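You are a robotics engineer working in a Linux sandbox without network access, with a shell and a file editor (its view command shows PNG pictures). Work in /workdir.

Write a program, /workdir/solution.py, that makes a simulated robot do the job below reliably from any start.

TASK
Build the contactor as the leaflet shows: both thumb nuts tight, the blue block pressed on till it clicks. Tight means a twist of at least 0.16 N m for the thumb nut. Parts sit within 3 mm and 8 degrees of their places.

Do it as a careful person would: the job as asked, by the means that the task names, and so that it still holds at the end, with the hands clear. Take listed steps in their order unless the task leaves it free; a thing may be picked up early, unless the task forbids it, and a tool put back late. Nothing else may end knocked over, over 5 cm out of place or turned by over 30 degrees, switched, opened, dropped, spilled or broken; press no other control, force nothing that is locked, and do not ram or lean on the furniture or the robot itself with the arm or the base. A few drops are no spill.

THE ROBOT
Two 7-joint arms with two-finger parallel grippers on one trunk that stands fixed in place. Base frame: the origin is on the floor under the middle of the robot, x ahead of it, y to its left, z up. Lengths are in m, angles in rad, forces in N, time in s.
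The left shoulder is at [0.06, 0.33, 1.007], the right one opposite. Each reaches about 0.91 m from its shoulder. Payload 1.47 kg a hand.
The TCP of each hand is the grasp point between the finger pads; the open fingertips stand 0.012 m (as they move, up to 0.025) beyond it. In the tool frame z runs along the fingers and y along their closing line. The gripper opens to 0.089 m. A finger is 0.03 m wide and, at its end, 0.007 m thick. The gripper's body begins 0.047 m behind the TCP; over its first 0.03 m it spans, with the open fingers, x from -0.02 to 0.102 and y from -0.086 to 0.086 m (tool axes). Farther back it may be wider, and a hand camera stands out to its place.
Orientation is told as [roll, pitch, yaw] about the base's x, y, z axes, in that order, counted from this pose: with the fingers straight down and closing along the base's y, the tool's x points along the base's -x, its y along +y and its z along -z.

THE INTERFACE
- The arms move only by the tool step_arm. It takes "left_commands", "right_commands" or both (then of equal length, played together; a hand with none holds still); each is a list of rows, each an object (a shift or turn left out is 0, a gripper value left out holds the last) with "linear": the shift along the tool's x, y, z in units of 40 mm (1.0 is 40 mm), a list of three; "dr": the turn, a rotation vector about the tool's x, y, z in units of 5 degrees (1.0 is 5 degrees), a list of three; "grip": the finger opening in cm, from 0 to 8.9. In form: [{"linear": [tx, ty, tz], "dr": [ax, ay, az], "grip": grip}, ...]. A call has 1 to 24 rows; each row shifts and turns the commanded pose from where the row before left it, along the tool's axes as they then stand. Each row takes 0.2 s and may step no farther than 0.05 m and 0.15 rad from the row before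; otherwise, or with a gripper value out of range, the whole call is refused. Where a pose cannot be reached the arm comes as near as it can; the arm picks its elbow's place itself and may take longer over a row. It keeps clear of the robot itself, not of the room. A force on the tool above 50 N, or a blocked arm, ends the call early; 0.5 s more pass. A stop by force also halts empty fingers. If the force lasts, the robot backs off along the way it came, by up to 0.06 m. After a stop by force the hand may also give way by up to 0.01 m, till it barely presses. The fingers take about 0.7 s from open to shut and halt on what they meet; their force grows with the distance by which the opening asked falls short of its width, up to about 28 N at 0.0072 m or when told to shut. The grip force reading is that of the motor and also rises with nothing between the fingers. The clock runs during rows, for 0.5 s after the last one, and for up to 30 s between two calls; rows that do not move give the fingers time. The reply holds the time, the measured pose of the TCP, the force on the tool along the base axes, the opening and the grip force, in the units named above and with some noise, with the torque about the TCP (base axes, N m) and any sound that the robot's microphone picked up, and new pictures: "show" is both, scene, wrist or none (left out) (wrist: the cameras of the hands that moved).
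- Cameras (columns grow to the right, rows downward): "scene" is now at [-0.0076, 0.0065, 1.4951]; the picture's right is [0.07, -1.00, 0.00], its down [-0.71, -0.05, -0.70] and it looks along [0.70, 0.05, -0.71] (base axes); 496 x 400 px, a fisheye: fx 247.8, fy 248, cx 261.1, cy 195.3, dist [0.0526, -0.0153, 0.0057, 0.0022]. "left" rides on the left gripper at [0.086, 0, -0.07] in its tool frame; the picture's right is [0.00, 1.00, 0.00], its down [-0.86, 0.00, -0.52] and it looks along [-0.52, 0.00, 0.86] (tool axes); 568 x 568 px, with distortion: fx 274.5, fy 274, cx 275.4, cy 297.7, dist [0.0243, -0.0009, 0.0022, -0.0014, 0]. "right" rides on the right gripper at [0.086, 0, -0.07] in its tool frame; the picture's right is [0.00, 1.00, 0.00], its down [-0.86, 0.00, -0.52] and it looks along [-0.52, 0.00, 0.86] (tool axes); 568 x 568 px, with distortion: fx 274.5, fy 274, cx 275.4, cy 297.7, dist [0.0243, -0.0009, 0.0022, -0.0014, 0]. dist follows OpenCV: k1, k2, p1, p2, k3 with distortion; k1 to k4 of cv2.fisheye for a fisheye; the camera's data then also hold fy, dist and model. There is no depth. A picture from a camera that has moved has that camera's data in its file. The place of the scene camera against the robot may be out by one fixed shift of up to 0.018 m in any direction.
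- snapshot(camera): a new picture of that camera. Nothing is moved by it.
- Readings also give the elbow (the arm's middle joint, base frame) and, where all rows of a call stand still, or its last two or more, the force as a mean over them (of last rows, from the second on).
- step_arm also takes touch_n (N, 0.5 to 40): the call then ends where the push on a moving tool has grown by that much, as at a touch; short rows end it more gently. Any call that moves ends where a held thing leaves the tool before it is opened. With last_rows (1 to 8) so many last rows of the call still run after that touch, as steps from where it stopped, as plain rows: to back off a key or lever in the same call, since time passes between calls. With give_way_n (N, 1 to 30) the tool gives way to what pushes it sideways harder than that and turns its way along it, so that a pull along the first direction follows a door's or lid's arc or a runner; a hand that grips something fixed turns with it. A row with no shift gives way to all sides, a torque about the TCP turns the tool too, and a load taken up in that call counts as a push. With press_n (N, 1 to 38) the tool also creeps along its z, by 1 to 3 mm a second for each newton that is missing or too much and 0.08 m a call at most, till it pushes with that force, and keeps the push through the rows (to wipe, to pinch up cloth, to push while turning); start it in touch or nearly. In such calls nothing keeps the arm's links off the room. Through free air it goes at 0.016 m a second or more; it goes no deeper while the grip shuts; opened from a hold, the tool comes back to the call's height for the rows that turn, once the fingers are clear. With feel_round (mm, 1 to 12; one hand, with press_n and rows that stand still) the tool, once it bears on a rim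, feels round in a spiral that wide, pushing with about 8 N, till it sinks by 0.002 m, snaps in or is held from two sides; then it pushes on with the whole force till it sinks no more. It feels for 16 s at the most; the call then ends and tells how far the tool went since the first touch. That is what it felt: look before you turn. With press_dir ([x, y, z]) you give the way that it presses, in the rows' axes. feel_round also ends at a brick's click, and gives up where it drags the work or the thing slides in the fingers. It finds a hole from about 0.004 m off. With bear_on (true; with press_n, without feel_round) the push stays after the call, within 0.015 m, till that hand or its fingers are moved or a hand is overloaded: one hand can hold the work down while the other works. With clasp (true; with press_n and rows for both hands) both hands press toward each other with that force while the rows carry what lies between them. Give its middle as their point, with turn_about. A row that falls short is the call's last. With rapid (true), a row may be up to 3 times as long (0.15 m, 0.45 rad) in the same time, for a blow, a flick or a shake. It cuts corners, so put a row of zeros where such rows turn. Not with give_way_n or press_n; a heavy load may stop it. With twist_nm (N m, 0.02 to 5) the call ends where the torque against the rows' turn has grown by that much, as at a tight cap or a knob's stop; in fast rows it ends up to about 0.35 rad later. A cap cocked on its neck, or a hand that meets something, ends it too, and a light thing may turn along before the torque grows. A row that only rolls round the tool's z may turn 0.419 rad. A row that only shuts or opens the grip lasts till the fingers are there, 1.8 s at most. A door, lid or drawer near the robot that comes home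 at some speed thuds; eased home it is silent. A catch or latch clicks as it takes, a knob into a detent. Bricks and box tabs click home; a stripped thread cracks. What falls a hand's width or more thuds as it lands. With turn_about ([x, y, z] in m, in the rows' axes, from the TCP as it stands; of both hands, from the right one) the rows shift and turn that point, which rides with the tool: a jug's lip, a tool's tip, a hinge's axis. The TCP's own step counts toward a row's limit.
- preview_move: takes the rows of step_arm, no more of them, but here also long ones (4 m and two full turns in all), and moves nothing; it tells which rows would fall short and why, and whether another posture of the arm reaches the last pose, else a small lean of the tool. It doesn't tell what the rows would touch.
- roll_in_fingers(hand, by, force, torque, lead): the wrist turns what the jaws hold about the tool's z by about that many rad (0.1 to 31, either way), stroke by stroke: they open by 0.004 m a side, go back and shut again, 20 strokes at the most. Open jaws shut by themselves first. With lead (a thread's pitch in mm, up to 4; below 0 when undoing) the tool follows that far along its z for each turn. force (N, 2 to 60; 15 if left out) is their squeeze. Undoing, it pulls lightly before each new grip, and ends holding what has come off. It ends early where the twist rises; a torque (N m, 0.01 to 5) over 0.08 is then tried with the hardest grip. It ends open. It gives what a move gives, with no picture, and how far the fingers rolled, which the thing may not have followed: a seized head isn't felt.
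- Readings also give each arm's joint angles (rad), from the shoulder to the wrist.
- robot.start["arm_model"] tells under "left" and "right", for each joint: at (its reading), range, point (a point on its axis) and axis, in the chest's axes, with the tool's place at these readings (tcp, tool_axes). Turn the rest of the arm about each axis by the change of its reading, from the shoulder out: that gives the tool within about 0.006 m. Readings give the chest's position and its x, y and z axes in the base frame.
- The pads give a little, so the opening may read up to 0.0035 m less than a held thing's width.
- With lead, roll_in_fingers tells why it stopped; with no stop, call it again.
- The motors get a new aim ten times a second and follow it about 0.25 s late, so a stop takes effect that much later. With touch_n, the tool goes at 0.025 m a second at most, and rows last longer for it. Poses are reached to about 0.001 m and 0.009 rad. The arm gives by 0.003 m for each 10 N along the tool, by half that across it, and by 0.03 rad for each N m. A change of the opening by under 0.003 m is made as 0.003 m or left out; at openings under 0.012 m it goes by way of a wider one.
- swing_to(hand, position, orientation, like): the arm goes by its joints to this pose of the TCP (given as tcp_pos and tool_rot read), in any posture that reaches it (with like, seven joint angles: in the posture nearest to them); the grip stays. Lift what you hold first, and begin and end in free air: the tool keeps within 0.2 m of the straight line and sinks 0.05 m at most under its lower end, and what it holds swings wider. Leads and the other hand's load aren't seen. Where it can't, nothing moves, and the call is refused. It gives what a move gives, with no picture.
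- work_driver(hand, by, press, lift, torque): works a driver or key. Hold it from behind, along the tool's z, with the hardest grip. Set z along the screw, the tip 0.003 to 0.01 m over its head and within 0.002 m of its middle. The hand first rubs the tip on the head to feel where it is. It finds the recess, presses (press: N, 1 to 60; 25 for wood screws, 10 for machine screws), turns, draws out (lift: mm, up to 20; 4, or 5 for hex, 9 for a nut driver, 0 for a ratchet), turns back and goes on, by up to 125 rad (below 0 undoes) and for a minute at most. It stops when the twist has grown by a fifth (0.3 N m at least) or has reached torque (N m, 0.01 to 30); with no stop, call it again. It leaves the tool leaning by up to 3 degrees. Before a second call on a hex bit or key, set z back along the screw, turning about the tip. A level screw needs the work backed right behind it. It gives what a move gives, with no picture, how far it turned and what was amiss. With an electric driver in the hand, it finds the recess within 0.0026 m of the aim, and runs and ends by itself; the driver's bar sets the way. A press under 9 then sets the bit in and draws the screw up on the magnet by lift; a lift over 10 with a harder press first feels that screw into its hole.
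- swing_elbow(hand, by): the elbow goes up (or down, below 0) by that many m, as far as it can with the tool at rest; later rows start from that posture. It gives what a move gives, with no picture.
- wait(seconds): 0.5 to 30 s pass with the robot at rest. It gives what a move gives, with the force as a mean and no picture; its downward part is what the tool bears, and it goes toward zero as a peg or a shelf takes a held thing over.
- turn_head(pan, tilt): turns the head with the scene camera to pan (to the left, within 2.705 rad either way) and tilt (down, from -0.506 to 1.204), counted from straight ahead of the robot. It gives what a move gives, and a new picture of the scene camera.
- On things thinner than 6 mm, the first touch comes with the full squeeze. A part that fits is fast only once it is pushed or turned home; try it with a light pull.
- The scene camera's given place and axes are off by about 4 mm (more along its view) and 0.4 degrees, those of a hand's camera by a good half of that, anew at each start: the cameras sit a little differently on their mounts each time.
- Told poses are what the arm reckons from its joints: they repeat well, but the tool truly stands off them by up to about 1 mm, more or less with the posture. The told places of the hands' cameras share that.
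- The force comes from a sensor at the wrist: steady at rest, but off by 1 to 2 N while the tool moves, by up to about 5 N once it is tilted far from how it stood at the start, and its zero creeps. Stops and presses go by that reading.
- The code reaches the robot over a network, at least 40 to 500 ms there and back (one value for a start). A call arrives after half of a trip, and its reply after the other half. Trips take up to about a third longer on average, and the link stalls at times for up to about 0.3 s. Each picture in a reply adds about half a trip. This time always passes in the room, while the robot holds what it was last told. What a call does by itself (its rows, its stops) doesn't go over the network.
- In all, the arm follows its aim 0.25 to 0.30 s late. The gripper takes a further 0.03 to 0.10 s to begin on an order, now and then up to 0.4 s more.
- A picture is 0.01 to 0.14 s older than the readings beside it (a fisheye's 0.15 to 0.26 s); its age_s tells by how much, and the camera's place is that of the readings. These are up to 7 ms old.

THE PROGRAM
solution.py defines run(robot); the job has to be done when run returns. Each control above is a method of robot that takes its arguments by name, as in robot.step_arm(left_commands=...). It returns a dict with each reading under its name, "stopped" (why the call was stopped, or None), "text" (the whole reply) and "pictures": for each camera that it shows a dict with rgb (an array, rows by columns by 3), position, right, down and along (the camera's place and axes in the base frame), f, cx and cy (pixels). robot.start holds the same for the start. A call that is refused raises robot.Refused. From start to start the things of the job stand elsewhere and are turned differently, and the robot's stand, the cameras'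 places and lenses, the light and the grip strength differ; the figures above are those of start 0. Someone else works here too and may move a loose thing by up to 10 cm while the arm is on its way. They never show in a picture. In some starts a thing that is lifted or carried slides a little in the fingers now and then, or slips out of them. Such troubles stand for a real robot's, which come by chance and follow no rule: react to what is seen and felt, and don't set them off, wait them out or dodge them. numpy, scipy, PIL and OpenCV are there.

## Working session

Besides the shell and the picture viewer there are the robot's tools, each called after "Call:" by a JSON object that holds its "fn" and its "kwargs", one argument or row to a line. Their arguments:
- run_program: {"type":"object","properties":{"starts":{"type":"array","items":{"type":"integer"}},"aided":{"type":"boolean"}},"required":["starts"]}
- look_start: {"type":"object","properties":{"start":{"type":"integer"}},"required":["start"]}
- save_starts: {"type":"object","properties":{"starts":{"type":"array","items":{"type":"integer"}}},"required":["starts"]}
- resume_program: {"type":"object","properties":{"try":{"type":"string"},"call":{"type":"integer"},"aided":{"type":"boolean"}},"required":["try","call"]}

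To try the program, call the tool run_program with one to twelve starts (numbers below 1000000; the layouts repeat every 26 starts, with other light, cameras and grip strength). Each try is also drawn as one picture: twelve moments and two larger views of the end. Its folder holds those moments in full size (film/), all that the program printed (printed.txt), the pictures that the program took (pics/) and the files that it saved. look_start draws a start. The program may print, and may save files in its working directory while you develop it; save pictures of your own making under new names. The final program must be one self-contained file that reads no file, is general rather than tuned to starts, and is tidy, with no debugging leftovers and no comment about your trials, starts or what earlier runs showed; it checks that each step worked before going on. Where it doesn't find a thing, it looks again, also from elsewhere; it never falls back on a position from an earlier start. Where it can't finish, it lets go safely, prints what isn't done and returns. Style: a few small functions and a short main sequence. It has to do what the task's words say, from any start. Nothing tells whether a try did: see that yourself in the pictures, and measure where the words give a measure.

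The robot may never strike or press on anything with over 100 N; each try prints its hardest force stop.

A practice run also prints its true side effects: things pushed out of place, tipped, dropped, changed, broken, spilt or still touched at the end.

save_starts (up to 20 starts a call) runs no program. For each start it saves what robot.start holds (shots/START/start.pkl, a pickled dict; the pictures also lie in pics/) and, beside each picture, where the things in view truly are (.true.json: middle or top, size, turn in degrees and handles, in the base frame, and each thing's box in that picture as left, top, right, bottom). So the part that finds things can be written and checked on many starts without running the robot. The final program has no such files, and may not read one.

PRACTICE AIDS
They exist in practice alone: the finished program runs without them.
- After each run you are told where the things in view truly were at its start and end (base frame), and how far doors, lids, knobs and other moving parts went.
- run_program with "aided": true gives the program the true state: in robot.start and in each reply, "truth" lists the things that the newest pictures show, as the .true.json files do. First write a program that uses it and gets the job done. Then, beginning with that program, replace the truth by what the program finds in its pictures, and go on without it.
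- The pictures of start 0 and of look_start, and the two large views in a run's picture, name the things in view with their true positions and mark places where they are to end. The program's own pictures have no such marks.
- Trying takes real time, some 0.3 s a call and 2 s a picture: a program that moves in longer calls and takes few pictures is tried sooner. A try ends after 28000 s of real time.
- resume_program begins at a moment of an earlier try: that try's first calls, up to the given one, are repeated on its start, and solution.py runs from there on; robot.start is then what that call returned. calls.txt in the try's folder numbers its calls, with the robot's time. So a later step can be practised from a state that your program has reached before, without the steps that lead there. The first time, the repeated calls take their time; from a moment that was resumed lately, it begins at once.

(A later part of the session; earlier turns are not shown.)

```bash
cd /workdir && cat src/e_bench.py src/g_building.py
```

```text
# ---------------------------------------------------------------- keeping track of the parts

KITS = {'left': dict(housing=1, carrier=1, coil=1, pad=1, core=1, spring=2),
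        'right': dict(cover=1, block=1, bridge=3, terminal=6, nut=2)}
SEEN = 0.45  # the share of its edges that a part has to show
PLAY = 0.012  # how much wider than a part the fingers open to take it
POSSIBLE, LIKELY, CERTAIN = 0.22, 0.36, 0.42  # grades of likeness


def sweeps(bodies, points, margin):
    """Whether these bodies (shape, pose) come that near to any of the points on their way down from above."""
    below = bodies[0][1][:3, 3] - [0, 0, 100]
    points = points[norm((points - below)[:, :2], axis=1) < 0.25]
    return any(shape.hides(apply(inv(place), below), apply(inv(place), points), margin).any() for shape, place in bodies)


def hand_at(tool, gap):
    return [(gripper(round(gap / MM)), tool), (CAMERA_AND_WRIST, tool)]


class Bench:
    """What is known of the things on the bench."""

    def __init__(self):
        self.built, self.loose = [], []
        self.pins = []  # on which the springs stood
        self.mats = {}  # the outline of each arm's mat
        self.barred = []  # tool poses that the hand did not get down to
        self.upset = False  # whether the last attempt went wrong

    @property
    def parts(self):
        return self.built + self.loose

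    def obstacles(self, but):
        return np.vstack([np.zeros(3)] + [part.points for part in self.parts + self.pins if part is not but])

    def floor(self, points):
        inside = [(points[:, :2] @ mat[:, :2].T + mat[:, 2]).max(1) < 0 for mat in self.mats.values()]
        return np.where(np.any(inside, axis=0), MAT, BENCH)

    def access(self, arm, part):
        """A test of whether the arm's open fingers get down to a grip on the part, with `spare` room."""
        obstacles = self.obstacles(part)

        def gets_at(tool, width, spare=0.0):
            if width > 0.08 or not arm.reaches(tool, spare) or any(norm((tool - T) * [1, 1, 1, 20]) < 0.2 for T in self.barred):
                return False
            hand = hand_at(tool, width + PLAY)
            points = apply(tool, hand[0][0].points)
            return (points[:, 2] - self.floor(points)).min() > -2.5 * MM and not sweeps(hand, obstacles, MM + spare)
        return gets_at

    def gather(self, photos, kind, count):
        """Takes note of up to `count` parts of a kind that stand on a mat."""
        found = sorted((s for photo in photos for s in spot_standing(photo, kind, MAT, self.parts)), key=lambda s: -s[0])
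        new = []
        for likeness, part in found:
            if likeness > LIKELY and len(new) < count and all(norm(part.middle - p.middle) > 0.015 for p in new):
                new.append(part)
        say('gather', kind, len(new), np.array([s for s, p in found[:2 * count + 1]]))  #D
        self.loose += new
        return new

    def recognise(self, photos, kind):
        """The likeness and the part for the likeliest unknown thing of this kind in the pictures."""
        found = [(0, None)]
        for colour in LOOKS[kind]:
            known = self.loose + [part for part in self.built if part.kind == ('base' if colour in LOOKS['core'][1:] else kind)]
            found += spot_lying({photo: photo.mask(colour, known) for photo in photos}, kind, self.parts)
        return max(found, key=lambda s: s[0])

    def correct(self, part, place):
        """Takes note that a part is at that place. What is built moves as one."""
        moved = place @ inv(part.pose)
        for other in self.built if part in self.built else [part]:
            other.pose = moved @ other.pose

    def locate(self, photos, part, spread):
        """Refines a part's pose, and tells whether the newest picture shows it there."""
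        others, tried = [p for p in self.parts if p is not part and (p.sure or p.kind != part.kind)], []
        for shift in ((0, 0, 0), (0, 3, 0), (0, -3, 0), (3, 0, 0), (-3, 0, 0)):
            guess = part.moved_to(part.middle + np.multiply(shift, MM))
            if part.kind == 'spring':
                align({photo: photo.mask(part.kind) for photo in photos}, guess, 10)
            else:
                fit(photos, [guess], spread, others)
            tried.append((support(photos, guess, others) + 0.03 * (not tried), guess))
            if tried[-1][0] > 0.9:
                break
        best = max(tried, key=lambda t: t[0])[1]
        seen = support(photos[-1:], best, others) > SEEN
        say('locate', part.kind, fig(best.pose), 'by', fig(inv(part.pose) @ best.pose)[[0, 1, 2, 5]], np.array([support([p], best, others) for p in photos]), np.array([t[0] for t in tried]), err(best))  #D
        if seen:
            self.correct(part, best.pose)
        return seen

    def free_places(self, arm, part, turn=pose(), lowest=0.0):
        """Level places on the arm's side for the part, turned so and its middle at least `lowest` up, the roomiest first."""
        others, mat = cKDTree(self.obstacles(part)[:, :2]), self.mats[arm.side]
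        now, places = part.points[::5, :2], []
        for yaw in (0, 30, -30, 75, -75):
            turned = Part(part.kind, pose(yaw=yaw) @ turn @ pose(*-part.middle) @ part.pose)
            footprint, height = turned.points[::5, :2], max(-turned.bottom, lowest)
            for at in itertools.product(np.arange(0.56, 0.79, 0.015), arm.sign * np.arange(-0.03, 0.56, 0.02)):
                outside = ((footprint + at) @ mat[:, :2].T + mat[:, 2]).max(1)
                if outside.max() < -0.01 or outside.min() > 0.02:
                    trail = np.linspace(footprint + at, now, 6 if part.kind == 'housing' else 1)  # that is slid, not lifted
                    room = others.query(trail, distance_upper_bound=0.05)[0].min(1).clip(0, 0.04)
                    cost = outside.max().clip(-0.03, 0.02) + 0.05 * norm(at - now.mean(0)) + abs(yaw) / 3000 - room.min()
                    if room[0] > 0.012:
                        places.append((cost, pose(*at, height + (MAT if outside.max() < 0 else BENCH)) @ turned.pose))
        return [place for _, place in sorted(places, key=lambda p: p[0])]


def survey(arms, bench, side):
    """Finds the parts on one mat and, by seeing them from several sides, how that arm's camera sits on its hand."""
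    y, kit = 0.27 if side == 'left' else -0.27, KITS[side]
    arm, bench.loose = arm_at(arms, y), [part for part in bench.loose if part.kind not in kit]
    arm.park()
    photos = [arm.look(hand_pose(0.56, y, 1.0, 0, 25)), arm.look(hand_pose(0.67, y, 0.98, 0, 31))]
    parts = [part for kind, count in kit.items() for part in bench.gather(photos, kind, count)]
    solid = [part for part in parts if part.kind != 'spring']
    expect(len(solid) > 2, f'the {side} kit was not found')
    for headings in ((0, 35), (90, -90)):
        photos += [arm.look(hand_pose(0.63, y, CLEAR, heading)) for heading in headings]
        arm.mount = arm.mount @ fit(photos, solid, doubt(5, 0.3, 0, 5), bench.parts, (10, 7, 5, 3, 2, 2), doubt(3, 3, 0.4, 0.4))
    for spring in [part for part in parts if part not in solid]:
        bench.locate(photos[:4], spring, None)
        bench.pins.append(Part('pin', spring.pose))
    bench.mats[side] = mat_outline(photos[0], parts)
    missing = collections.Counter(kit) - collections.Counter(part.kind for part in parts)
    bench.loose += [Part(kind, pose(0.68, y, MAT), sure=False) for kind in missing.elements()]
    say('mount', fig(arm.mount), len(parts), min(support(photos, p, bench.parts) for p in solid))  #D


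def search(arms, bench, kind, near):
    """Looks for a part near a place, then all over the bench, and takes note of how it lies."""
    def examine(place):
        likeness, part = bench.recognise(arm_at(arms, place[1]).look_around(*place), kind)
        say('search', kind, np.array(place), round(likeness, 2), part and fig(part.pose), part and err(part))  #D
        return likeness, part

    found = []
    places = sorted(itertools.product((0.6, 0.8), (-0.44, -0.24, -0.06, 0.06, 0.24, 0.44)), key=lambda p: norm(p - near[:2]))
    for place in [near[:2]] + places:
        likeness, part = examine(place)
        if likeness > POSSIBLE and norm(part.middle[:2] - place) > 0.05:
            likeness, part = examine(part.middle[:2])
        found.append((likeness, part))
        if likeness > CERTAIN:
            break
    likeness, part = max(found, key=lambda s: s[0])
    if likeness > POSSIBLE:
        bench.loose.append(part)


def spares(arms, bench, kind):
    """The loose parts of a kind, after looking for every part that has gone astray."""
    strays = [part for part in bench.loose if not part.sure]
    if all(part.kind != kind for part in bench.loose):
        strays.append(Part(kind, pose(0.74, -0.01)))
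    bench.loose = [part for part in bench.loose if part.sure]
    for part in strays:
        search(arms, bench, part.kind, part.middle)
    found = [part for part in bench.loose if part.kind == kind]
    expect(found, 'it was not found')
    return found


def find_contactor(arm, bench):
    """Finds what is built afresh if it has been pushed aside."""
    body = [part for part in bench.built if part.kind in ('base', 'housing', 'cover')][-1]
    photos = arm.look_around(*body.middle[:2])
    if not bench.locate(photos[::-1], body, doubt(3, 0, 0, 3)):
        _, found = max(spot_standing(photos[0], body.kind, body.pose[2, 3], bench.loose), key=lambda s: s[0], default=(0, None))
        expect(found, 'the contactor was not found')
        bench.correct(body, min(found.alike(), key=lambda T: norm(T - body.pose)))
        bench.locate(photos[::-1], body, doubt(3, 0, 0, 3))


# ---------------------------------------------------------------- building

# `seat` is the part's place on its `mate`. It meets the mate `entry` mm above that and is let go `short` mm above it.
Step = collections.namedtuple('Step', 'kind mate seat entry short', defaults=[0])
WORKPLACE = pose(0.615, 0.008, BENCH, -90)
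STEPS = [
    Step('pad', 'base', pose(z=0.006), 16, 13),
    Step('core', 'base', pose(z=0.014), 8),
    Step('coil', 'base', pose(z=0.024), 26),
    *[Step('spring', 'base', pose(s * STUD * MM, z=0.014), 114, 18) for s in SIDES],
    Step('carrier', 'base', pose(z=0.053), 72),
    Step('housing', 'base', pose(z=0.006), 62),
    *[Step('terminal', 'housing', pose(x * MM, s * PEG * MM, 0.072, 90 - 90 * s), 8) for s in SIDES for x in POLES],
    *[Step('bridge', 'carrier', pose(x * MM, z=0.039), 13) for x in POLES],
    Step('cover', 'housing', pose(z=0.072), 18),
    *[Step('nut', 'cover', pose(s * STUD * MM, z=0.036), 14, 6) for s in SIDES],
    Step('block', 'cover', pose(z=0.036), 6),
]


def place_base(arms, bench):
    """Sets the base down square, where both hands reach it from straight above."""
    base, = spares(arms, bench, 'base')
    arm, off = arm_at(arms, -1), inv(WORKPLACE) @ base.pose
    if norm(off[:2, 3]) > 0.01 or abs(wrap(yaw_of(off), 180)) > 5 or not base.upright:
        base.sure = False
        grips = [grip for grip in fitting_grips(arm, base, WORKPLACE) if bench.access(arm, base)(*grip[:2])]
        expect(grips, 'the fingers cannot get at it')
        pick(arm, bench, base, grips[0], 2.5 * MM)
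        put_down(arm, bench, WORKPLACE)
    base.pose, base.sure = min(base.alike(), key=lambda T: norm(T - WORKPLACE)), False
    above = hand_pose(*base.middle[:2], CLEAR + 0.025)
    photos = [arm.look(pose(-0.06) @ above), arm.look(above)]
    expect(bench.locate(photos, base, doubt(3, 2, 0, 3)), 'it does not stand where it was put')
    bench.loose.remove(base)
    bench.built.append(base)


def check_hold(arm, bench):
    """Looks whether the load has slid down in the fingers, and by how much."""
    photo, part, tried = arm.look(), arm.load, []
    others = [other for other in bench.parts if other is not part]
    for slide in (0, 2.5, 5, 7.5, 10, 12.5, 15) if part.kind != 'spring' else ():
        guess = Part(part.kind, raised(part.pose, -slide * MM))
        fit([photo], [guess], doubt(0.2, 2, 1, 0.1) if slide else doubt(0.5, 0.2, 0.3, 0.2), others, (3, 3, 2))
        tried.append((support([photo], guess, others) + 0.15 * (slide == 0), guess.pose))
    seen, where = max(tried, key=lambda t: t[0], default=(1, part.pose))
    say('slid', fig(inv(part.pose) @ where), np.array([t[0] for t in tried]), arm.gap, err(part))  #D
    expect(seen > 0.45, 'it has turned in the fingers')
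    if norm((where - part.pose)[:3, 3]) > 2 * MM:
        say('TROUBLE slide')  #D
        part.pose, arm.held = where, inv(arm.pose) @ where
    return photo


def line_up(arm, bench, mate, step):
    """Brings the load just over its seat and measures the mate afresh."""
    carry(arm, bench, mate.pose @ step.seat)
    photos = [check_hold(arm, bench)]
    bench.locate(photos, mate, doubt(3, 0, 0, 3))
    if not arm.move(raised(mate.pose @ step.seat, (step.entry + 5) * MM) @ inv(arm.held), 0.003, touch_n=3):
        arm.move(raised(arm.aim, 4 * MM))
    photos.append(check_hold(arm, bench))
    expect(bench.locate(photos, mate, doubt(2, 0.5, 0, 2)), 'the contactor is no longer where it was')


def lower(arm, bench, place):
    """Lowers the load lightly. Where it bears too early, it is lifted and tried again along a small spiral."""
    centre, lowest, tries = place, np.inf, 0
    while tries < 40:
        radius, angle = 0.3 * MM * np.sqrt(tries), 2.4 * tries
        wobble = 0.008 * np.sin(np.array([0.9, 1.3, 2.0]) * tries)
        aim = turned_in_place(centre, [radius * np.cos(angle), radius * np.sin(angle), 0, *wobble]) @ inv(arm.held)
        arm.move(at_height(aim, arm.aim[2, 3]))
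        arm.move(raised(aim, -1.5 * MM), MM, touch_n=2)
        say('peck', tries, fig(inv(place) @ arm.pose @ arm.held))  #D
        above = (arm.load.pose - place)[2, 3]
        if above < min(1.6 + 0.2 * tries, 2.2) * MM:
            return
        if above < lowest - 3 * MM:
            centre, lowest, tries = pose(*(aim @ arm.held - place)[:3, 3]) @ place, above, 0
        arm.move(raised(arm.aim, 2 * MM))
        tries += 1
        if tries % 10 == 3:
            check_hold(arm, bench)
    raise Trouble('it does not go down onto its seat')


def tighten(arm, nut):
    """Runs the nut down its stud till the wrist feels well over the twist asked for."""
    if not arm.load:
        tool, width, _ = next(fitting_grips(arm, nut, nut.pose))
        arm.grip(width + PLAY)
        arm.travel(tool)
    arm.load = None
    for _ in range(6):
        reply = arm.read(arm.robot.roll_in_fingers(hand=arm.side, by=25, lead=1.0, torque=0.25))
        say('roll', fig(arm.pose), reply['fingers rolled'], reply['stopped'], reply.get('heard'))  #D
        if 'rose to the torque' in str(reply['stopped']):
            return
    raise Trouble('it did not come tight')


def press_home(arm, block):
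    """Presses on the block's ridge, to both sides of its middle, harder and harder till it clicks."""
    ridge = block.pose @ hand_pose(0, 0, 0.031 + fingertip(0.02), 90)
    arm.travel(raised(ridge, 0.008))
    arm.grip(0.02)
    arm.move(raised(ridge, -3 * MM), MM, touch_n=3)
    for force in (15, 24, 32, 38, 38):
        reply = arm.step([{}] * 10, arm.aim, press_n=force)
        say('press', force, reply[arm.side + '_wrist_force'], (arm.pose - ridge)[:3, 3] * 1000, reply.get('heard'))  #D
        if any(sound in str(reply.get('heard')) for sound in ('snap', 'click')):
            return
    raise Trouble('it did not click')


def is_seated(arm, bench, mate, step):
    part = Part(step.kind, mate.pose @ step.seat)
    above = hand_pose(*part.middle[:2], max(part.top + 0.08, CLEAR + 0.025))
    photos = [arm.look(above), arm.look(pose(-0.06) @ above)]
    bench.locate(photos, mate, doubt(2, 1, 0, 2))
    part.pose = mate.pose @ step.seat
    seen = bench.locate(photos, part, doubt(2, 2, 0, 2))
    colour = max(cover(photo, photo.mask(look), part)[0] for photo in photos for look in LOOKS[part.kind])
    off = twist_of(inv(mate.pose @ step.seat) @ part.pose)
    say('seated', seen, round(float(colour), 2), fig(nudge(off)))  #D
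    return seen and colour > 0.35 and max(norm(off[:2]), off[2]) < 3 * MM and norm(off[3:]) < np.radians(8)


def install(arms, bench, step):
    """Fetches one part and fits it, unless an attempt that went wrong has left it in its place."""
    mate = next(part for part in bench.built if part.kind == step.mate)
    arm = arm_at(arms, 1 if step.kind in KITS['left'] else -1)
    if bench.upset:
        find_contactor(arm, bench)
    if not (bench.upset and is_seated(arm, bench, mate, step)):
        arm = fetch(arms, bench, step.kind, mate, step.seat)
        line_up(arm, bench, mate, step)
        lower(arm, bench, raised(mate.pose @ step.seat, step.short * MM))
    if step.kind == 'nut':
        tighten(arm, Part(step.kind, mate.pose @ step.seat))
    if arm.load:
        arm.release()
    expect(is_seated(arm, bench, mate, step), 'it does not sit in its place')
    part = Part(step.kind, mate.pose @ step.seat)
    if step.kind == 'block':
        press_home(arm, part)
    bench.loose = [p for p in bench.loose if p.kind != step.kind or (p.sure and norm(p.middle - part.middle) > 5 * MM)]
    bench.built.append(part)


def withdraw(arm, bench):
    """Puts back what the hand still holds, lets go and clears the bench."""
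    mishaps = contextlib.suppress(Trouble, arm.robot.Refused)
    with mishaps:
        if arm.load:
            places = [T for T in bench.free_places(arm, arm.load) if arm.reaches(T @ inv(arm.held))]
            put_down(arm, bench, WORKPLACE if arm.load.kind == 'base' else (places + [arm.load.pose])[0])
    with mishaps:
        if arm.load or arm.squeezing:
            arm.release()
        arm.park()


def persist(job, arms, bench, *details):
    """Does a job, and after a mishap clears up and tries it again."""
    for attempt in range(6):
        bench.upset = attempt > 0
        try:
            return job(arms, bench, *details)
        except (Trouble, arms[0].robot.Refused) as mishap:
            reason = str(mishap)
            say('TROUBLE', details and details[0][0], reason)  #D
            mark('trouble')  #D
        finally:
            for arm in arms:
                withdraw(arm, bench)
    raise Trouble(reason)


def run(robot):
    arms, bench = [Arm(robot, 'left'), Arm(robot, 'right')], Bench()
    try:
        for side in KITS:
            persist(survey, arms, bench, side)
        persist(place_base, arms, bench)
        for step in STEPS:
            persist(install, arms, bench, step)
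        print('The contactor is built: both nuts are tight and the block has clicked on.')
    except Trouble as reason:
        left = (['base'] + [step.kind for step in STEPS])[len(bench.built):]
        print(f'Stopped at the {left[0]}: {reason}. Not fitted: {", ".join(left)}.')
```

```bash
cd /workdir && cat src/f_handling.py
```

```text
# ---------------------------------------------------------------- handling

# How parts are held for fitting: the hand's heading against the part, the fingertips' place on it, its width there (mm).
Hold = collections.namedtuple('Hold', 'heading x y z width')
HOLDS = {
    'base': [Hold(heading, STUD, 0, 85, 6) for heading in (90, 50, 130)],
    'pad': [Hold(180, 0, 0, 3.5, 18)], 'core': [Hold(180, 0, 0, 18, 18)], 'coil': [Hold(180, 0, 0, 2, 46)],
    'spring': [Hold(90, 0, 0, 30, 13)], 'carrier': [Hold(90, 0, 0, 18, 10)], 'housing': [Hold(180, 0, 0, 50, 58)],
    'terminal': [Hold(90, 0, 2, 2, 14), Hold(-90, 0, 2, 2, 14)], 'bridge': [Hold(90, 0, 0, 2, 14)],
    'cover': [Hold(0, 0, 0, 16, 58)], 'nut': [Hold(90, 0, 0, 3, 24)], 'block': [Hold(90, 0, 0, 6, 44)],
}
# By these a part can be moved about where the fingers do not get round all of it.
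HANDLES = {'spring': Shape(rod(13, 20, 44)), 'carrier': Shape(box(10, 10, 30, 42)),
           'housing': Shape(box(5, 6, 71.5, 79, 0, -PEG)), 'cover': Shape(box(20, 26, 35.5, 42))}


def fitting_grips(arm, part, place, steepest=40):
    """Grips (the tool's pose, the width, the part's pose to match) by which the arm can fit the part at that place."""
    starts = sorted(part.alike(), key=lambda T: abs(wrap(yaw_of(T) - yaw_of(place))))
    for hold, tilt, start in itertools.product(HOLDS[part.kind], range(0, steepest + 1, 4), starts):
        tips = np.array([hold.x, hold.y, hold.z + 15 * np.sin(np.radians(tilt))]) * MM
        on_part = hand_pose(*tips, hold.heading, tilt) @ pose(z=-fingertip(hold.width * MM))
        if arm.reaches(place @ on_part):
            yield start @ on_part, hold.width * MM, start


def rough_grip(part, shape, heading, tilt, aside=0.0):
    """The grip that takes a part, however it lies, by that shape. A tilted hand uses its fingers' lowest corners."""
    points = apply(pose(yaw=-heading) @ part.pose, shape.points)
    (x, y, z), width = (points.min(0) + points.max(0)) / 2, min(np.ptp(points[:, 1]), 0.1)
    x += aside + np.clip(tilt / 20, -1, 1) * (0.015 * np.cos(np.radians(tilt)) - 2 * MM)
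    z = max(points[:, 2].min() + 1.5 * MM, z - 8 * MM) + 0.015 * abs(np.sin(np.radians(tilt)))
    return pose(yaw=heading) @ hand_pose(x, y, z, 0, tilt) @ pose(z=-fingertip(width)), width, part.pose


def moving_grips(part):
    """Rough grips, the squarest first, at which the fingers do not come down on the part itself."""
    across = yaw_of(part.pose, (abs(part.pose[2, :3]) + 3 * (part.shape.high - part.shape.low)).argmin())
    for skew, quarter, aside, tilt, shape, half in itertools.product(
            (0, 15, -15, 30, -30, 45), (90, 0), (0, 0.01, -0.01), (0, 10, 20, 30, -15, 40, 50),
            (part.shape, HANDLES.get(part.kind)), (0, 180)):
        if shape:
            tool, width, start = rough_grip(part, shape, across + skew + quarter + half, tilt, aside)
            if not sweeps(hand_at(tool, width + PLAY), part.points, -0.5 * MM):
                yield tool, width, start


def tipping_grips(part):
    """Pairs of grips on a fallen part: tilting the hand from the first to the second turns it a quarter toward upright."""
    for half, tilts in ((180, (55, -35)), (0, (-35, 55))) if part.fallen else ():
        yield [rough_grip(part, HANDLES.get(part.kind, part.shape), part.lie + half, tilt) for tilt in tilts]


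def pick(arm, bench, part, grip, slack):
    """Looks at the part from two heights and closes the fingers on it, within `slack` of the depth and width meant."""
    tool, width, part.pose = grip
    on_part, part.sure, photos = inv(part.pose) @ tool, False, []
    arm.travel(overhead(tool))
    arm.grip(width + PLAY)
    for spread, above in ((doubt(5, 0, 0, 5), part.top + 0.036 - tool[2, 3]), (doubt(3, 3, 0, 3), 0)):
        photos.append(arm.look())
        expect(bench.locate(photos, part, spread) or not part.upright, 'it is no longer where it was')
        tool = raised(part.pose @ on_part, above)
        if not arm.lower_to(tool) and arm.pose[2, 3] > tool[2, 3] + slack:
            bench.barred.append(part.pose @ on_part)
            raise Trouble('the fingers did not get round it')
    arm.grip(0)
    say('gripped', arm.gap, round(width, 4), hand_figures(arm.pose)[3:])  #D
    expect(max(width - 2 * slack, 3 * MM) < arm.gap < width + 2.5 * MM, 'the fingers did not close on it')
    middle = apply(arm.pose, apply(inv(arm.pose), part.middle) * [1, 0, 1] + apply(inv(tool), part.middle) * [0, 1, 0])
    part.pose = Part(part.kind, arm.pose @ inv(on_part)).moved_to(middle).pose  # the fingers square and centre it
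    if part.kind != 'spring':
        fit([arm.look()], [part], doubt(0.7, 0.05, 0, 0.05), bench.parts)
    arm.load, arm.held = part, inv(arm.pose) @ part.pose


def route(arm, obstacles, stops, margin):
    """The tool's path with its load over these stops, rising wherever something stands in the way."""
    path = [arm.aim]
    for stop in stops:
        for tool in path_between(path[-1], at_height(stop, path[-1][2, 3]), 0.02):
            tool = at_height(tool, path[-1][2, 3])
            while sweeps(hand_at(tool, arm.gap) + [(arm.load.shape, tool @ arm.held)], obstacles, margin):
                tool = raised(tool, 0.012)
                path.append(raised(path[-1], 0.012))
            path.append(tool)
    return path


def carry(arm, bench, place, lift=0.012):
    """Brings the load over a place: straight there, or round from behind if that keeps it much lower."""
    arm.move(raised(arm.aim, lift), 0.005)
    end, obstacles = place @ inv(arm.held), bench.obstacles(arm.load)
    straight, around = (route(arm, obstacles, stops, min(lift, 0.012)) for stops in
                        ([end], [pose(0.085, 0.1 * arm.sign) @ end, pose(0.085) @ end, end]))
    say('carry', len(straight), len(around), round((straight[-1] - around[-1])[2, 3], 3))  #D
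    arm.follow(around if around[-1][2, 3] < straight[-1][2, 3] - 0.055 else straight)


def put_down(arm, bench, place, lift=0.012):
    """Carries the load to a place, lowers it till it bears and lets go."""
    part = arm.load
    climb = Part(part.kind, place).bottom - part.bottom
    carry(arm, bench, place, lift + max(climb, 0))
    arm.move(raised(place, -0.01) @ inv(arm.held), 0.002, touch_n=3)
    arm.release()
    part.pose = place


def shift(arm, bench, part, place):
    """Whether a part could be laid nearer to being fitted at that place: more upright, within reach, in the open."""
    gets_at = bench.access(arm, part)

    def leads_on(between):
        laid = Part(part.kind, between)
        ways = tipping_grips(laid) if laid.fallen else zip(fitting_grips(arm, laid, place, 12))
        return any(all(gets_at(tool, width, 0.006) for tool, width, _ in way) for way in ways)

    if not part.fallen:
        part.pose = min(part.alike(), key=lambda T: abs(wrap(yaw_of(T) - yaw_of(place))))
    quarter_turn = pose(yaw=part.lie, pitch=-90) @ pose(yaw=-part.lie)
    tipping = [first for first, _ in tipping_grips(part)]
    for grips, turn, lowest in ((tipping, quarter_turn, 0.022), (moving_grips(part), pose(), 0)):
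        places = None
        for tool, width, start in (grip for grip in grips if gets_at(*grip[:2])):
            if places is None:
                places = bench.free_places(arm, part, turn, lowest)
                for_other_arm = (T for T in places if arm.sign * Part(part.kind, T).middle[1] < 0)
                places = list(itertools.islice(filter(leads_on, places), 150)) or list(for_other_arm)
            for between in (T for T in places if gets_at(T @ inv(start) @ tool, width)):
                say('via', fig(between), hand_figures(tool)[3:], hand_figures(between @ inv(start) @ tool)[3:])  #D
                was_upright = part.upright
                pick(arm, bench, part, (tool, width, start), 0.02)
                put_down(arm, bench, between, 0.003 if part.kind == 'housing' and width < 0.02 else 0.012 + lowest)
                part.sure = was_upright
                return True
    return False


def slide_contactor(arm, bench, place):
    """Slides what is built across the bench, by the end of its housing."""
    base = bench.built[0]
    on_base = hand_pose(-0.058 * arm.sign, 0, 0.068 + fingertip(0.058), 90 + 90 * arm.sign)
    arm.travel(at_height(base.pose @ on_base, CLEAR + 0.025))
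    arm.grip(0.058 + PLAY)
    arm.travel(base.pose @ on_base)
    arm.grip(0)
    arm.move(place @ on_base, 0.004, touch_n=20)
    bench.correct(base, at_height(pose(*apply(arm.pose, inv(on_base)[:3, 3]), yaw_of(place)), BENCH))
    arm.release()
    find_contactor(arm, bench)


def fetch(arms, bench, kind, mate, seat):
    """Takes a part so that it can be fitted on that seat, after shifting it as often as need be. Returns the arm."""
    def order(part):
        in_the_way = norm((part.pose - WORKPLACE)[:2, 3]) < 0.12
        turn = abs(wrap(yaw_of(part.pose) - yaw_of(mate.pose @ seat), SYMMETRY[kind])) if part.upright else 45
        return not in_the_way, turn // 45, abs(part.middle[1])

    base, housed = bench.built[0], any(part.kind == 'housing' for part in bench.built)
    for _ in range(8):
        part = min(spares(arms, bench, kind), key=order)
        arm, displaced = arm_at(arms, part.middle[1]), norm((base.pose - WORKPLACE)[:2, 3]) > 0.025
        gets_at = bench.access(arm, part)
        grips = [grip for grip in fitting_grips(arm, part, mate.pose @ seat) if part.upright and gets_at(*grip[:2])]
        if grips and not (housed and displaced and order(part)[0] == 0):
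            if housed and displaced:
                slide_contactor(arm, bench, WORKPLACE)
            pick(arm, bench, part, grips[0], 2.5 * MM)
            return arm
        if not shift(arm, bench, part, mate.pose @ seat):
            part.sure = False
            expect(housed and not displaced, 'the fingers cannot get at it')
            slide_contactor(arm, bench, pose(0.06 * np.sign(base.middle[0] - part.middle[0])) @ WORKPLACE)
        arm.park()
    raise Trouble('it could not be stood up within reach')
```

```bash
cd /workdir && cat src/c_vision.py && cat dev/m6.py && cat dev/build.py dev/final.py
```

```text
# ---------------------------------------------------------------- seeing

def tool_pose(reply, side):
    turn = Rotation.from_euler('xyz', reply[side + '_tool_rot']).as_rotvec()
    return nudge([*reply[side + '_tcp_pos'], *turn]) @ pose(pitch=180)


class Photo:
    """A hand camera's picture. `mount` corrects the camera's told place."""

    def __init__(self, reply, side, mount):
        picture = reply['pictures'][side]
        axes = Rotation.from_matrix(np.array([picture['right'], picture['down'], picture['along']]).T)
        self.camera = nudge([*picture['position'], *axes.as_rotvec()]) @ mount
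        self.focal, self.centre = np.array([picture['f'], picture['fy']]), np.array([picture['cx'], picture['cy']])
        self.dist = np.array(picture['dist'], float)
        self.image = cv2.GaussianBlur(np.asarray(picture['rgb'], np.float32), (0, 0), 0.6)
        self.hand = gripper(round(reply[side + '_finger_gap'] / MM)), tool_pose(reply, side)

    def project(self, points):
        k1, k2, p1, p2, k3 = self.dist
        q = apply(inv(self.camera), points)
        x, y = np.moveaxis(q[..., :2] / np.maximum(q[..., 2:], MM), -1, 0)
        r = np.minimum(x * x + y * y, 4)
        k = 1 + r * (k1 + r * (k2 + r * k3)) + 2 * (p1 * y + p2 * x).clip(-0.1, 0.1)
        return np.stack([x * k + p2 * r, y * k + p1 * r], -1) * self.focal + self.centre

    def hit(self, pixel, height):
        """Where the ray through a pixel meets that height."""
        flat = cv2.undistortPoints(((pixel - self.centre) / self.focal).reshape(-1, 1, 2), np.eye(3), self.dist)[:, 0]
        rays, eye = np.c_[flat, np.ones(len(flat))] @ self.camera[:3, :3].T, self.camera[:3, 3]
        return (eye + rays * (height - eye[2]) / rays[:, 2:]).reshape(*np.shape(pixel)[:-1], 3)

    def silhouette(self, shape, place):
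        mask = np.zeros(self.image.shape[:2], np.uint8)
        for hull in shape.hulls:
            corners = np.int32(self.project(apply(place, hull)) * 8)
            cv2.fillConvexPoly(mask, cv2.convexHull(corners), 1, shift=3)
        return mask

    def tones(self):
        """Log colour ratios against the picture's greys, log brightness against the bench, and fine contrast."""
        logs = np.log(self.image + 8)
        red, yellow, bright = logs[..., 0] - logs[..., 1], logs[..., 1] - logs[..., 2], logs[..., 1].copy()
        grey = (abs(red) < 0.16) & (abs(yellow) < 0.16) & (abs(self.image.max(2) - 160) < 90)
        if grey.any():
            red, yellow = red - np.median(red[grey]), yellow - np.median(yellow[grey])
        bench = (red < -0.25) & (abs(yellow) < 0.15)
        bright -= np.median(bright[bench] if bench.any() else bright)
        disc = cv2.getStructuringElement(cv2.MORPH_ELLIPSE, (9, 9))
        busy = cv2.morphologyEx(bright, cv2.MORPH_CLOSE, disc) - cv2.morphologyEx(bright, cv2.MORPH_OPEN, disc)
        busy = cv2.GaussianBlur(cv2.morphologyEx(busy, cv2.MORPH_CLOSE, disc).clip(0.05, 0.22), (0, 0), 1)
        return dict(red=red, yellow=yellow, bright=bright, busy=busy)

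    def mask(self, kind, known=()):
        """Where the picture has the colour of this kind of part, but for the hand and the known parts."""
        match = np.all([(low < self.tones[k]) & (self.tones[k] < high) for k, (low, high) in COLOURS[kind].items()], axis=0)
        taken = np.max([self.silhouette(*self.hand)] + [self.silhouette(part.shape, part.pose) for part in known], axis=0)
        return cv2.morphologyEx(np.uint8(match), cv2.MORPH_CLOSE, np.ones((3, 3))) & ~cv2.dilate(taken, np.ones((7, 7)))


def cover(photo, mask, part, reach=2):
    """How well the part's silhouette covers the mask when shifted by up to `reach` pixels, and that shift."""
    shadow = photo.silhouette(part.shape, part.pose)
    x, y, w, h = cv2.boundingRect(shadow)
    if not w:
        return 0, 0
    area = np.pad(mask, reach + 4)[y:y + h + 8 + 2 * reach, x:x + w + 8 + 2 * reach]
    match = cv2.matchTemplate(area, np.pad(shadow[y:y + h, x:x + w], 4), cv2.TM_CCOEFF_NORMED)
    return max(match.max(), 0), np.argwhere(match > match.max() - 0.01).mean(0)[::-1] - reach


def align(masks, part, reach, level=True):
    """Shifts the part (keeping its height, if `level`) onto each photo's mask, and tells how well it covers them."""
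    A, b, middle = np.diag([1e-3, 1e-3, 1e4 if level else 1e-3]), np.zeros(3), part.middle
    for photo, mask in masks.items():
        score, shift = cover(photo, mask, part, reach)
        point = photo.hit(photo.project(middle) + shift, middle[2])
        ray = point - photo.camera[:3, 3]
        across = score ** 2 * (np.eye(3) - np.outer(ray, ray) / (ray @ ray))
        A, b = A + across, b + across @ (point - middle)
    part.pose = pose(*np.linalg.solve(A, b)) @ part.pose
    return np.mean([cover(photo, mask, part)[0] for photo, mask in masks.items()])


def hidden(photo, points, others):
    bodies = [photo.hand] + [(other.shape, other.pose) for other in others]
    return np.any([body.hides(apply(inv(place), photo.camera[:3, 3]), apply(inv(place), points), 0.5 * MM)
                   for body, place in bodies], axis=0)


def visible_edges(photo, part, others):
    """The part's edge points that this picture can show apart: base frame, pixels and normals."""
    eye, shape = photo.camera[:3, 3], part.shape
    local = shape.edge_points(apply(inv(part.pose), eye))
    points = apply(part.pose, local)
    pixels = photo.project(points)
    along = photo.project(apply(part.pose, local + MM * shape.tangents)) - pixels
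    normals = along[:, ::-1] * [1, -1] / (norm(along, axis=1, keepdims=True) + 1e-9)
    i = np.flatnonzero(((pixels > 6) & (pixels < len(photo.image) - 7)).all(1) & (norm(along, axis=1) > 0.25))
    i = i[~shape.hides(apply(inv(part.pose), eye), local[i], -0.1 * MM)]
    i = i[~hidden(photo, points[i], [p for p in others if p is not part and norm((p.pose - part.pose)[:2, 3]) < 0.2])]
    apart = pixels[i][None] - pixels[i][:, None]
    across = abs((apart * normals[i][:, None]).sum(2))
    parallel = abs(normals[i] @ normals[i].T) > 0.985
    i = i[~(parallel & (norm(apart, axis=2) < 6) & (across > 0.6) & (across < 2.8)).any(1)]
    return points[i], pixels[i], normals[i]


def edge_offsets(image, pixels, normals, reach):
    """How far along each normal the picture's nearest strong edge lies, and how strong it is."""
    s = np.arange(-reach - 1, reach + 1.01, 0.5)
    beside = np.array([-1.0, 0, 1])[:, None] * (normals[:, ::-1] * [-1, 1])[:, None, None]
    grid = np.moveaxis(pixels[:, None, None] + s[:, None, None] * normals[:, None, None] + beside, -1, 0)[::-1]
    profile = np.stack([map_coordinates(layer, grid, order=1, mode='nearest').mean(2) for layer in np.moveaxis(image, 2, 0)], -1)
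    slope = norm(profile[:, 2:] - profile[:, :-2], axis=2)
    before, here, after, s = slope[:, :-2], slope[:, 1:-1], slope[:, 2:], s[2:-2]
    score = np.where((here >= before) & (here > after), here * np.exp(-(s / reach) ** 2), 0)
    k = np.arange(len(pixels)), score.argmax(1)
    offset = s[k[1]] + 0.25 * (after[k] - before[k]) / np.maximum(2 * here[k] - before[k] - after[k], 1e-6)
    return np.where(score[k] > 0, offset, 0), np.where(score[k] > 0, here[k], 0)


def match_edges(photo, part, others, reach):
    points, pixels, normals = visible_edges(photo, part, others)
    return (points, pixels, normals, *edge_offsets(photo.image, pixels, normals, reach))


def support(photos, part, others=()):
    """The share of the part's edges that the pictures show in their place. A spring has only its silhouette."""
    if part.kind == 'spring':
        return np.mean([cover(photo, photo.mask(part.kind), part)[0] for photo in photos]) - 0.05
    matches = [match_edges(photo, part, others, 2.5)[3:] for photo in photos]
    found = np.concatenate([(abs(offset) < 1.2) & (strength > 5) for offset, strength in matches])
    return float(found.sum() / max(len(found), 15))


def doubt(across, up, lean, yaw):
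    """How far a pose may be out, from mm and degrees."""
    return np.r_[across * MM, across * MM, up * MM, np.radians([lean, lean, yaw])] + 1e-7


def fit(photos, parts, spread, others=(), reaches=(6, 4, 3, 2, 2), mount_spread=doubt(0, 0, 0, 0)):
    """Moves the parts, and the camera on its mount, till their edges meet the pictures'. Returns the camera's move."""
    stiffness = np.r_[np.tile(spread, len(parts)), mount_spread] ** -2.0
    moved, mount = np.zeros(len(stiffness)), np.eye(4)
    probes = [nudge(twist) for twist in np.eye(6) * 1e-6]
    for reach in reaches:
        A, b = np.diag(stiffness), -stiffness * moved
        for photo, (k, part) in itertools.product(photos, enumerate(parts)):
            points, pixels, normals, offset, strength = match_edges(photo, part, others, reach)
            weight = (np.minimum(strength / 15, 1) * np.maximum(1 - (offset / reach / 0.8) ** 2, 0)) ** 2
            origin = pose(*part.pose[:3, 3])
            moves = [origin @ p @ inv(origin) for p in probes] + [photo.camera @ inv(photo.camera @ p) for p in probes]
            J = ((photo.project(np.array([apply(m, points) for m in moves])) - pixels) * normals).sum(2) * 1e6
            columns = np.r_[6 * k:6 * k + 6, -6:0]
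            A[np.ix_(columns, columns)] += J * weight @ J.T
            b[columns] += J @ (weight * offset)
        step = np.linalg.solve(A, b)
        moved += step
        mount = mount @ nudge(step[-6:])
        for k, part in enumerate(parts):
            part.pose = turned_in_place(part.pose, step[6 * k:6 * k + 6])
        for photo in photos:
            photo.camera = photo.camera @ nudge(step[-6:])
    return mount


def blobs(photo, mask, kind):
    """The middle and half the size of each patch of the mask that is on the bench and large enough for such a part."""
    sizes = np.sort(SHAPES[kind].high - SHAPES[kind].low)
    _, _, stats, centres = cv2.connectedComponentsWithStats(cv2.morphologyEx(mask, cv2.MORPH_OPEN, np.ones((4, 4))))
    for (_, _, w, h, area), pixel in zip(stats[1:], centres[1:]):
        x, y, z = photo.hit(pixel, MAT)
        scale = photo.focal[0] / apply(inv(photo.camera), np.array([x, y, z]))[2]
        if 0.48 < x < 1 and abs(y) < 0.62 and area > 0.3 * sizes[0] * sizes[2] * scale ** 2:
            yield pixel, min(max(w, h) // 2, 40)


def mat_outline(photo, known):
    """The sides of the mat in the picture, as rows (a, b, c) for which a x + b y + c is the distance outside."""
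    mask = cv2.morphologyEx(photo.mask('steel', known), cv2.MORPH_OPEN, np.ones((5, 5)))
    patches = [photo.hit(c[:, 0], MAT)[:, :2] for c in cv2.findContours(mask, cv2.RETR_EXTERNAL, cv2.CHAIN_APPROX_NONE)[0]
               if cv2.pointPolygonTest(cv2.convexHull(c), photo.centre, True) > -40]
    expect(patches, 'the mat was not found')
    return ConvexHull(cv2.boxPoints(cv2.minAreaRect(np.float32(np.vstack(patches))))).equations


def likeliest(masks, guesses, reach, standing, others):
    """The likeness and the part that come of the best of these guesses. Lying flat is likelier than leaning."""
    def fitted(part, spread, reaches, prior):
        if part.kind != 'spring':
            fit(list(masks), [part], spread, others, reaches)
        colour = np.mean([cover(photo, mask, part)[0] for photo, mask in masks.items()])
        return prior * colour * support(list(masks), part, others), part

    covering = sorted(((align(masks, part, reach, standing), part) for part in guesses), key=lambda s: -s[0])
    covering = [part for colour, part in covering if colour > 0.45 and part.bottom > BENCH - 0.015]
    if standing:
        scored = [fitted(part, doubt(5, 0, 0, 10), (6, 4, 3, 2, 2), 1) for part in covering[:4]]
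    else:
        shortlist = covering[:18] + [part for part in covering[18:] if part.upright][:2]
        scored = [fitted(part, doubt(5, 5, 12, 10), (12, 9, 6, 4, 3, 2)[2 * (reach < 30):], 0.8) for part in shortlist]
        scored += [fitted(part.levelled(), doubt(3, 3, 0, 5), (4, 3, 2), 1) for _, part in sorted(scored, key=lambda s: -s[0])[:8]]
    return max(scored, key=lambda s: s[0], default=(0, None))


def spot_standing(photo, kind, level, known):
    """Parts of this kind that stand upright at that height, each with its likeness, leaving out what is known."""
    mask = photo.mask(kind, known)
    turned = [Part(kind, pose(z=level, yaw=yaw)) for yaw in range(0, SYMMETRY[kind], 5)]
    for pixel, reach in blobs(photo, mask, kind):
        guesses = [part.moved_to(photo.hit(pixel, part.middle[2])) for part in turned]
        yield likeliest({photo: mask}, guesses, reach, True, known)


def spot_lying(masks, kind, others):
    """The same for parts that lie anyhow and at any height, from the masks of pictures taken at several places."""
    photos, spins = list(masks), range(0, SYMMETRY[kind], 45)
    turned = [Part(kind, pose(yaw=yaw, pitch=pitch) @ pose(yaw=spin)) for pitch in range(0, STEEPEST[kind] + 1, 45)
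              for yaw, spin in (itertools.product(range(0, 360, 15), spins) if pitch % 180 else
                                itertools.product(range(0, SYMMETRY[kind], 8), [0]))]
    for pixel, reach in blobs(photos[0], masks[photos[0]], kind):
        ray = np.array([photos[0].hit(pixel, z) for z in np.arange(BENCH, CLEAR, 3 * MM)])
        votes = sum(map_coordinates(cv2.GaussianBlur(np.float32(mask), (0, 0), reach / 3 + 1), photo.project(ray).T[::-1], order=1)
                    for photo, mask in masks.items())
        middle = ray[np.argmax(votes >= 0.9 * votes.max())]
        showing = {photo: mask for photo, mask in masks.items() if not hidden(photo, middle[None] + [0, 0, 0.01], others)[0]}
        if len(showing) > 1 and norm(pixel - photos[0].centre) < 200:
            yield likeliest(showing, [part.moved_to(middle) for part in turned], reach, False, others)


INJECTS=[{}]
def inject(robot):
    """drop the load at a random point of a carry to the assembly"""
    rng=np.random.default_rng(int(abs(robot.start['left_tcp_pos'][1])*1e4)+robot.n);global line_up
    plain_line_up=line_up;done=set();INJECT=INJECTS[rng.integers(len(INJECTS))];say('PLAN',INJECT)
    def faulty(arm,bench,mate,step):
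        key=len(bench.built)
        if key in done or (RESUME and key==START) or rng.random()>INJECT.get(step.kind,0):
            done.add(key);return plain_line_up(arm,bench,mate,step)
        done.add(key);calls=[]
        def follow(path,**o):
            calls.append(1)
            if len(calls)<2: return Arm.follow(arm,path,**o)
            del arm.follow
            k=rng.integers(len(path)//3,len(path));Arm.follow(arm,path[:k])
            t=twist_of(inv(arm.aim)@path[k]);part,arm.load=arm.load,None
            say('INJECT',part.kind,k,len(path),fig(part.pose))
            arm.step([{'linear':(t[:3]/.04).tolist(),'grip':arm.gap*100+.8},{},{}],path[k])
            arm.move(raised(arm.aim,.002));raise Trouble('it slipped out of the fingers')
        arm.follow=follow
        try: plain_line_up(arm,bench,mate,step)
        finally: arm.__dict__.pop('follow',0)
    line_up=faulty
def devmain(robot):
    global START
    if not WORLD:
        WORLD[:]=L,R,bench=Arm(robot,'left'),Arm(robot,'right'),Bench()
        for side in KITS: persist(survey,[L,R],bench,side)
    L,R,bench=WORLD;arms=[L,R];START=len(bench.built);inject(robot)
    again=[RESUME and not all(p.sure for p in bench.loose)]
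    def job(arms,bench,*a):
        if again and again.pop(): raise Trouble('resumed')
        return (install if a else place_base)(arms,bench,*a)
    if not bench.built: mark('base');persist(job,arms,bench)
    for step in STEPS[len(bench.built)-1:]:
        if step.kind==globals().get('UNTIL'): break
        mark(step.kind);persist(job,arms,bench,step)
    mark('end');say('DONE')
import sys,pickle,base64,glob
# usage: build.py devmain.py [try call]
src=''.join(open(f).read() for f in sorted(glob.glob('/workdir/src/*.py')))
res=None
if len(sys.argv)>2:
    log,st=pickle.load(open(f'/workdir/runs/{sys.argv[2]}/log.pkl','rb'));n=int(sys.argv[3]);res=(n,base64.b64encode(st[n][1]).decode());print(st[n][0])
open('/workdir/solution.py','w').write(src+open('/workdir/dev/harness.py').read()+f'\nRESUME={res!r}\n'+open(sys.argv[1]).read()+'\n'+__import__('os').environ.get('X','')+'\n')
import glob
src=''.join(open(f).read() for f in sorted(glob.glob('/workdir/src/*.py')))
open('/workdir/solution.py','w').write(''.join(l for l in src.splitlines(True) if not l.rstrip().endswith('#D')))
```

```bash
cd /workdir; ls; ls dev; ls tries 2>/dev/null | tail -15
```

```text
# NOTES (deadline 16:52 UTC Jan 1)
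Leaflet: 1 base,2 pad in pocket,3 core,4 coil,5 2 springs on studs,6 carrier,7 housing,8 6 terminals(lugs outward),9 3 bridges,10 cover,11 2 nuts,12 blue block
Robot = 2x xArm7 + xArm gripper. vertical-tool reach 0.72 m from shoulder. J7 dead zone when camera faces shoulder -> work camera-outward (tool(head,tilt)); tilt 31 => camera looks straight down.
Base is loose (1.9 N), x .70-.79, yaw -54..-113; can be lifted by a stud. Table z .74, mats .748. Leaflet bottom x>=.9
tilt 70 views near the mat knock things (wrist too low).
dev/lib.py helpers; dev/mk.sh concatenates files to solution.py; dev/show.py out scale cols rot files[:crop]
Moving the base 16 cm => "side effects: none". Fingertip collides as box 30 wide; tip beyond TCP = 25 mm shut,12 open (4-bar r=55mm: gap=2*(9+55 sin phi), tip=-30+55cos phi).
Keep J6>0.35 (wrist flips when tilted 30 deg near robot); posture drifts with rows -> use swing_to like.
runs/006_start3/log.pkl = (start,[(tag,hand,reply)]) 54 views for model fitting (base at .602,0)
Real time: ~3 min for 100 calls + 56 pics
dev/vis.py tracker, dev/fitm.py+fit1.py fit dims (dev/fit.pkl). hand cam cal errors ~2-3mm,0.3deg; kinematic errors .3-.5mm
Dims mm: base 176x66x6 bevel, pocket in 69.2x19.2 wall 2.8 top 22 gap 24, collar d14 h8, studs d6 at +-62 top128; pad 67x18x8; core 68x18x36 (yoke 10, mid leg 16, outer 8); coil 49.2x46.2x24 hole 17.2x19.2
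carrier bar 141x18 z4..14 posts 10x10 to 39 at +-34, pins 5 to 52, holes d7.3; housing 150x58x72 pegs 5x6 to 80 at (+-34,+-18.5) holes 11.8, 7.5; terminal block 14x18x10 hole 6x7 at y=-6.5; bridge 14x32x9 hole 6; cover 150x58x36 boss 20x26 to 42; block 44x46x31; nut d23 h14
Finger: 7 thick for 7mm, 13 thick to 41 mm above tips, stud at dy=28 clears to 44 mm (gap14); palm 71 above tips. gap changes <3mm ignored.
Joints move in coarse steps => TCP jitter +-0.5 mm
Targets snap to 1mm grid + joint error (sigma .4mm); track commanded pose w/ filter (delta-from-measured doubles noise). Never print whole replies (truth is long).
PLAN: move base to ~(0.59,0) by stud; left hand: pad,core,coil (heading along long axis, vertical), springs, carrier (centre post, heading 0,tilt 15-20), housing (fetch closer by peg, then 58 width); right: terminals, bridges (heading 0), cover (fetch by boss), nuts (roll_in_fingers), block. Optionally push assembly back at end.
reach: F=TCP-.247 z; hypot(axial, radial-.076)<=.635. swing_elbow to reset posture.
runs/009_start{27,31,32,35,40,44,46,47} (9 views per hand): survey+calib views log.pkl (aided truth)
dev
pics
runs
shots
solution.py
src
start0
build.py
c.py
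data.py
ds.py
e1.py
e2.py
e3.py
e4.py
e5.py
e6.py
final.py
fit.pkl
fit1.py
fitm.py
harness.py
kin.py
lg.py
lib.py
m1.py
m2.py
m3.py
m4.py
m5.py
m6.py
m7.py
mk.sh
mont.py
off.py
ov1.py
pic.py
s.sh
show.py
slides.py
src_v0
src_v1
src_v2
st1.py
sub.py
t1.py
t10.py
t11.py
t12.py
t13.py
t14.py
t15.py
t16.py
t2.py
t3.py
t4.py
t5.py
t6.py
t7.py
t8.py
t9.py
tab.py
tr.py
vis.py
```

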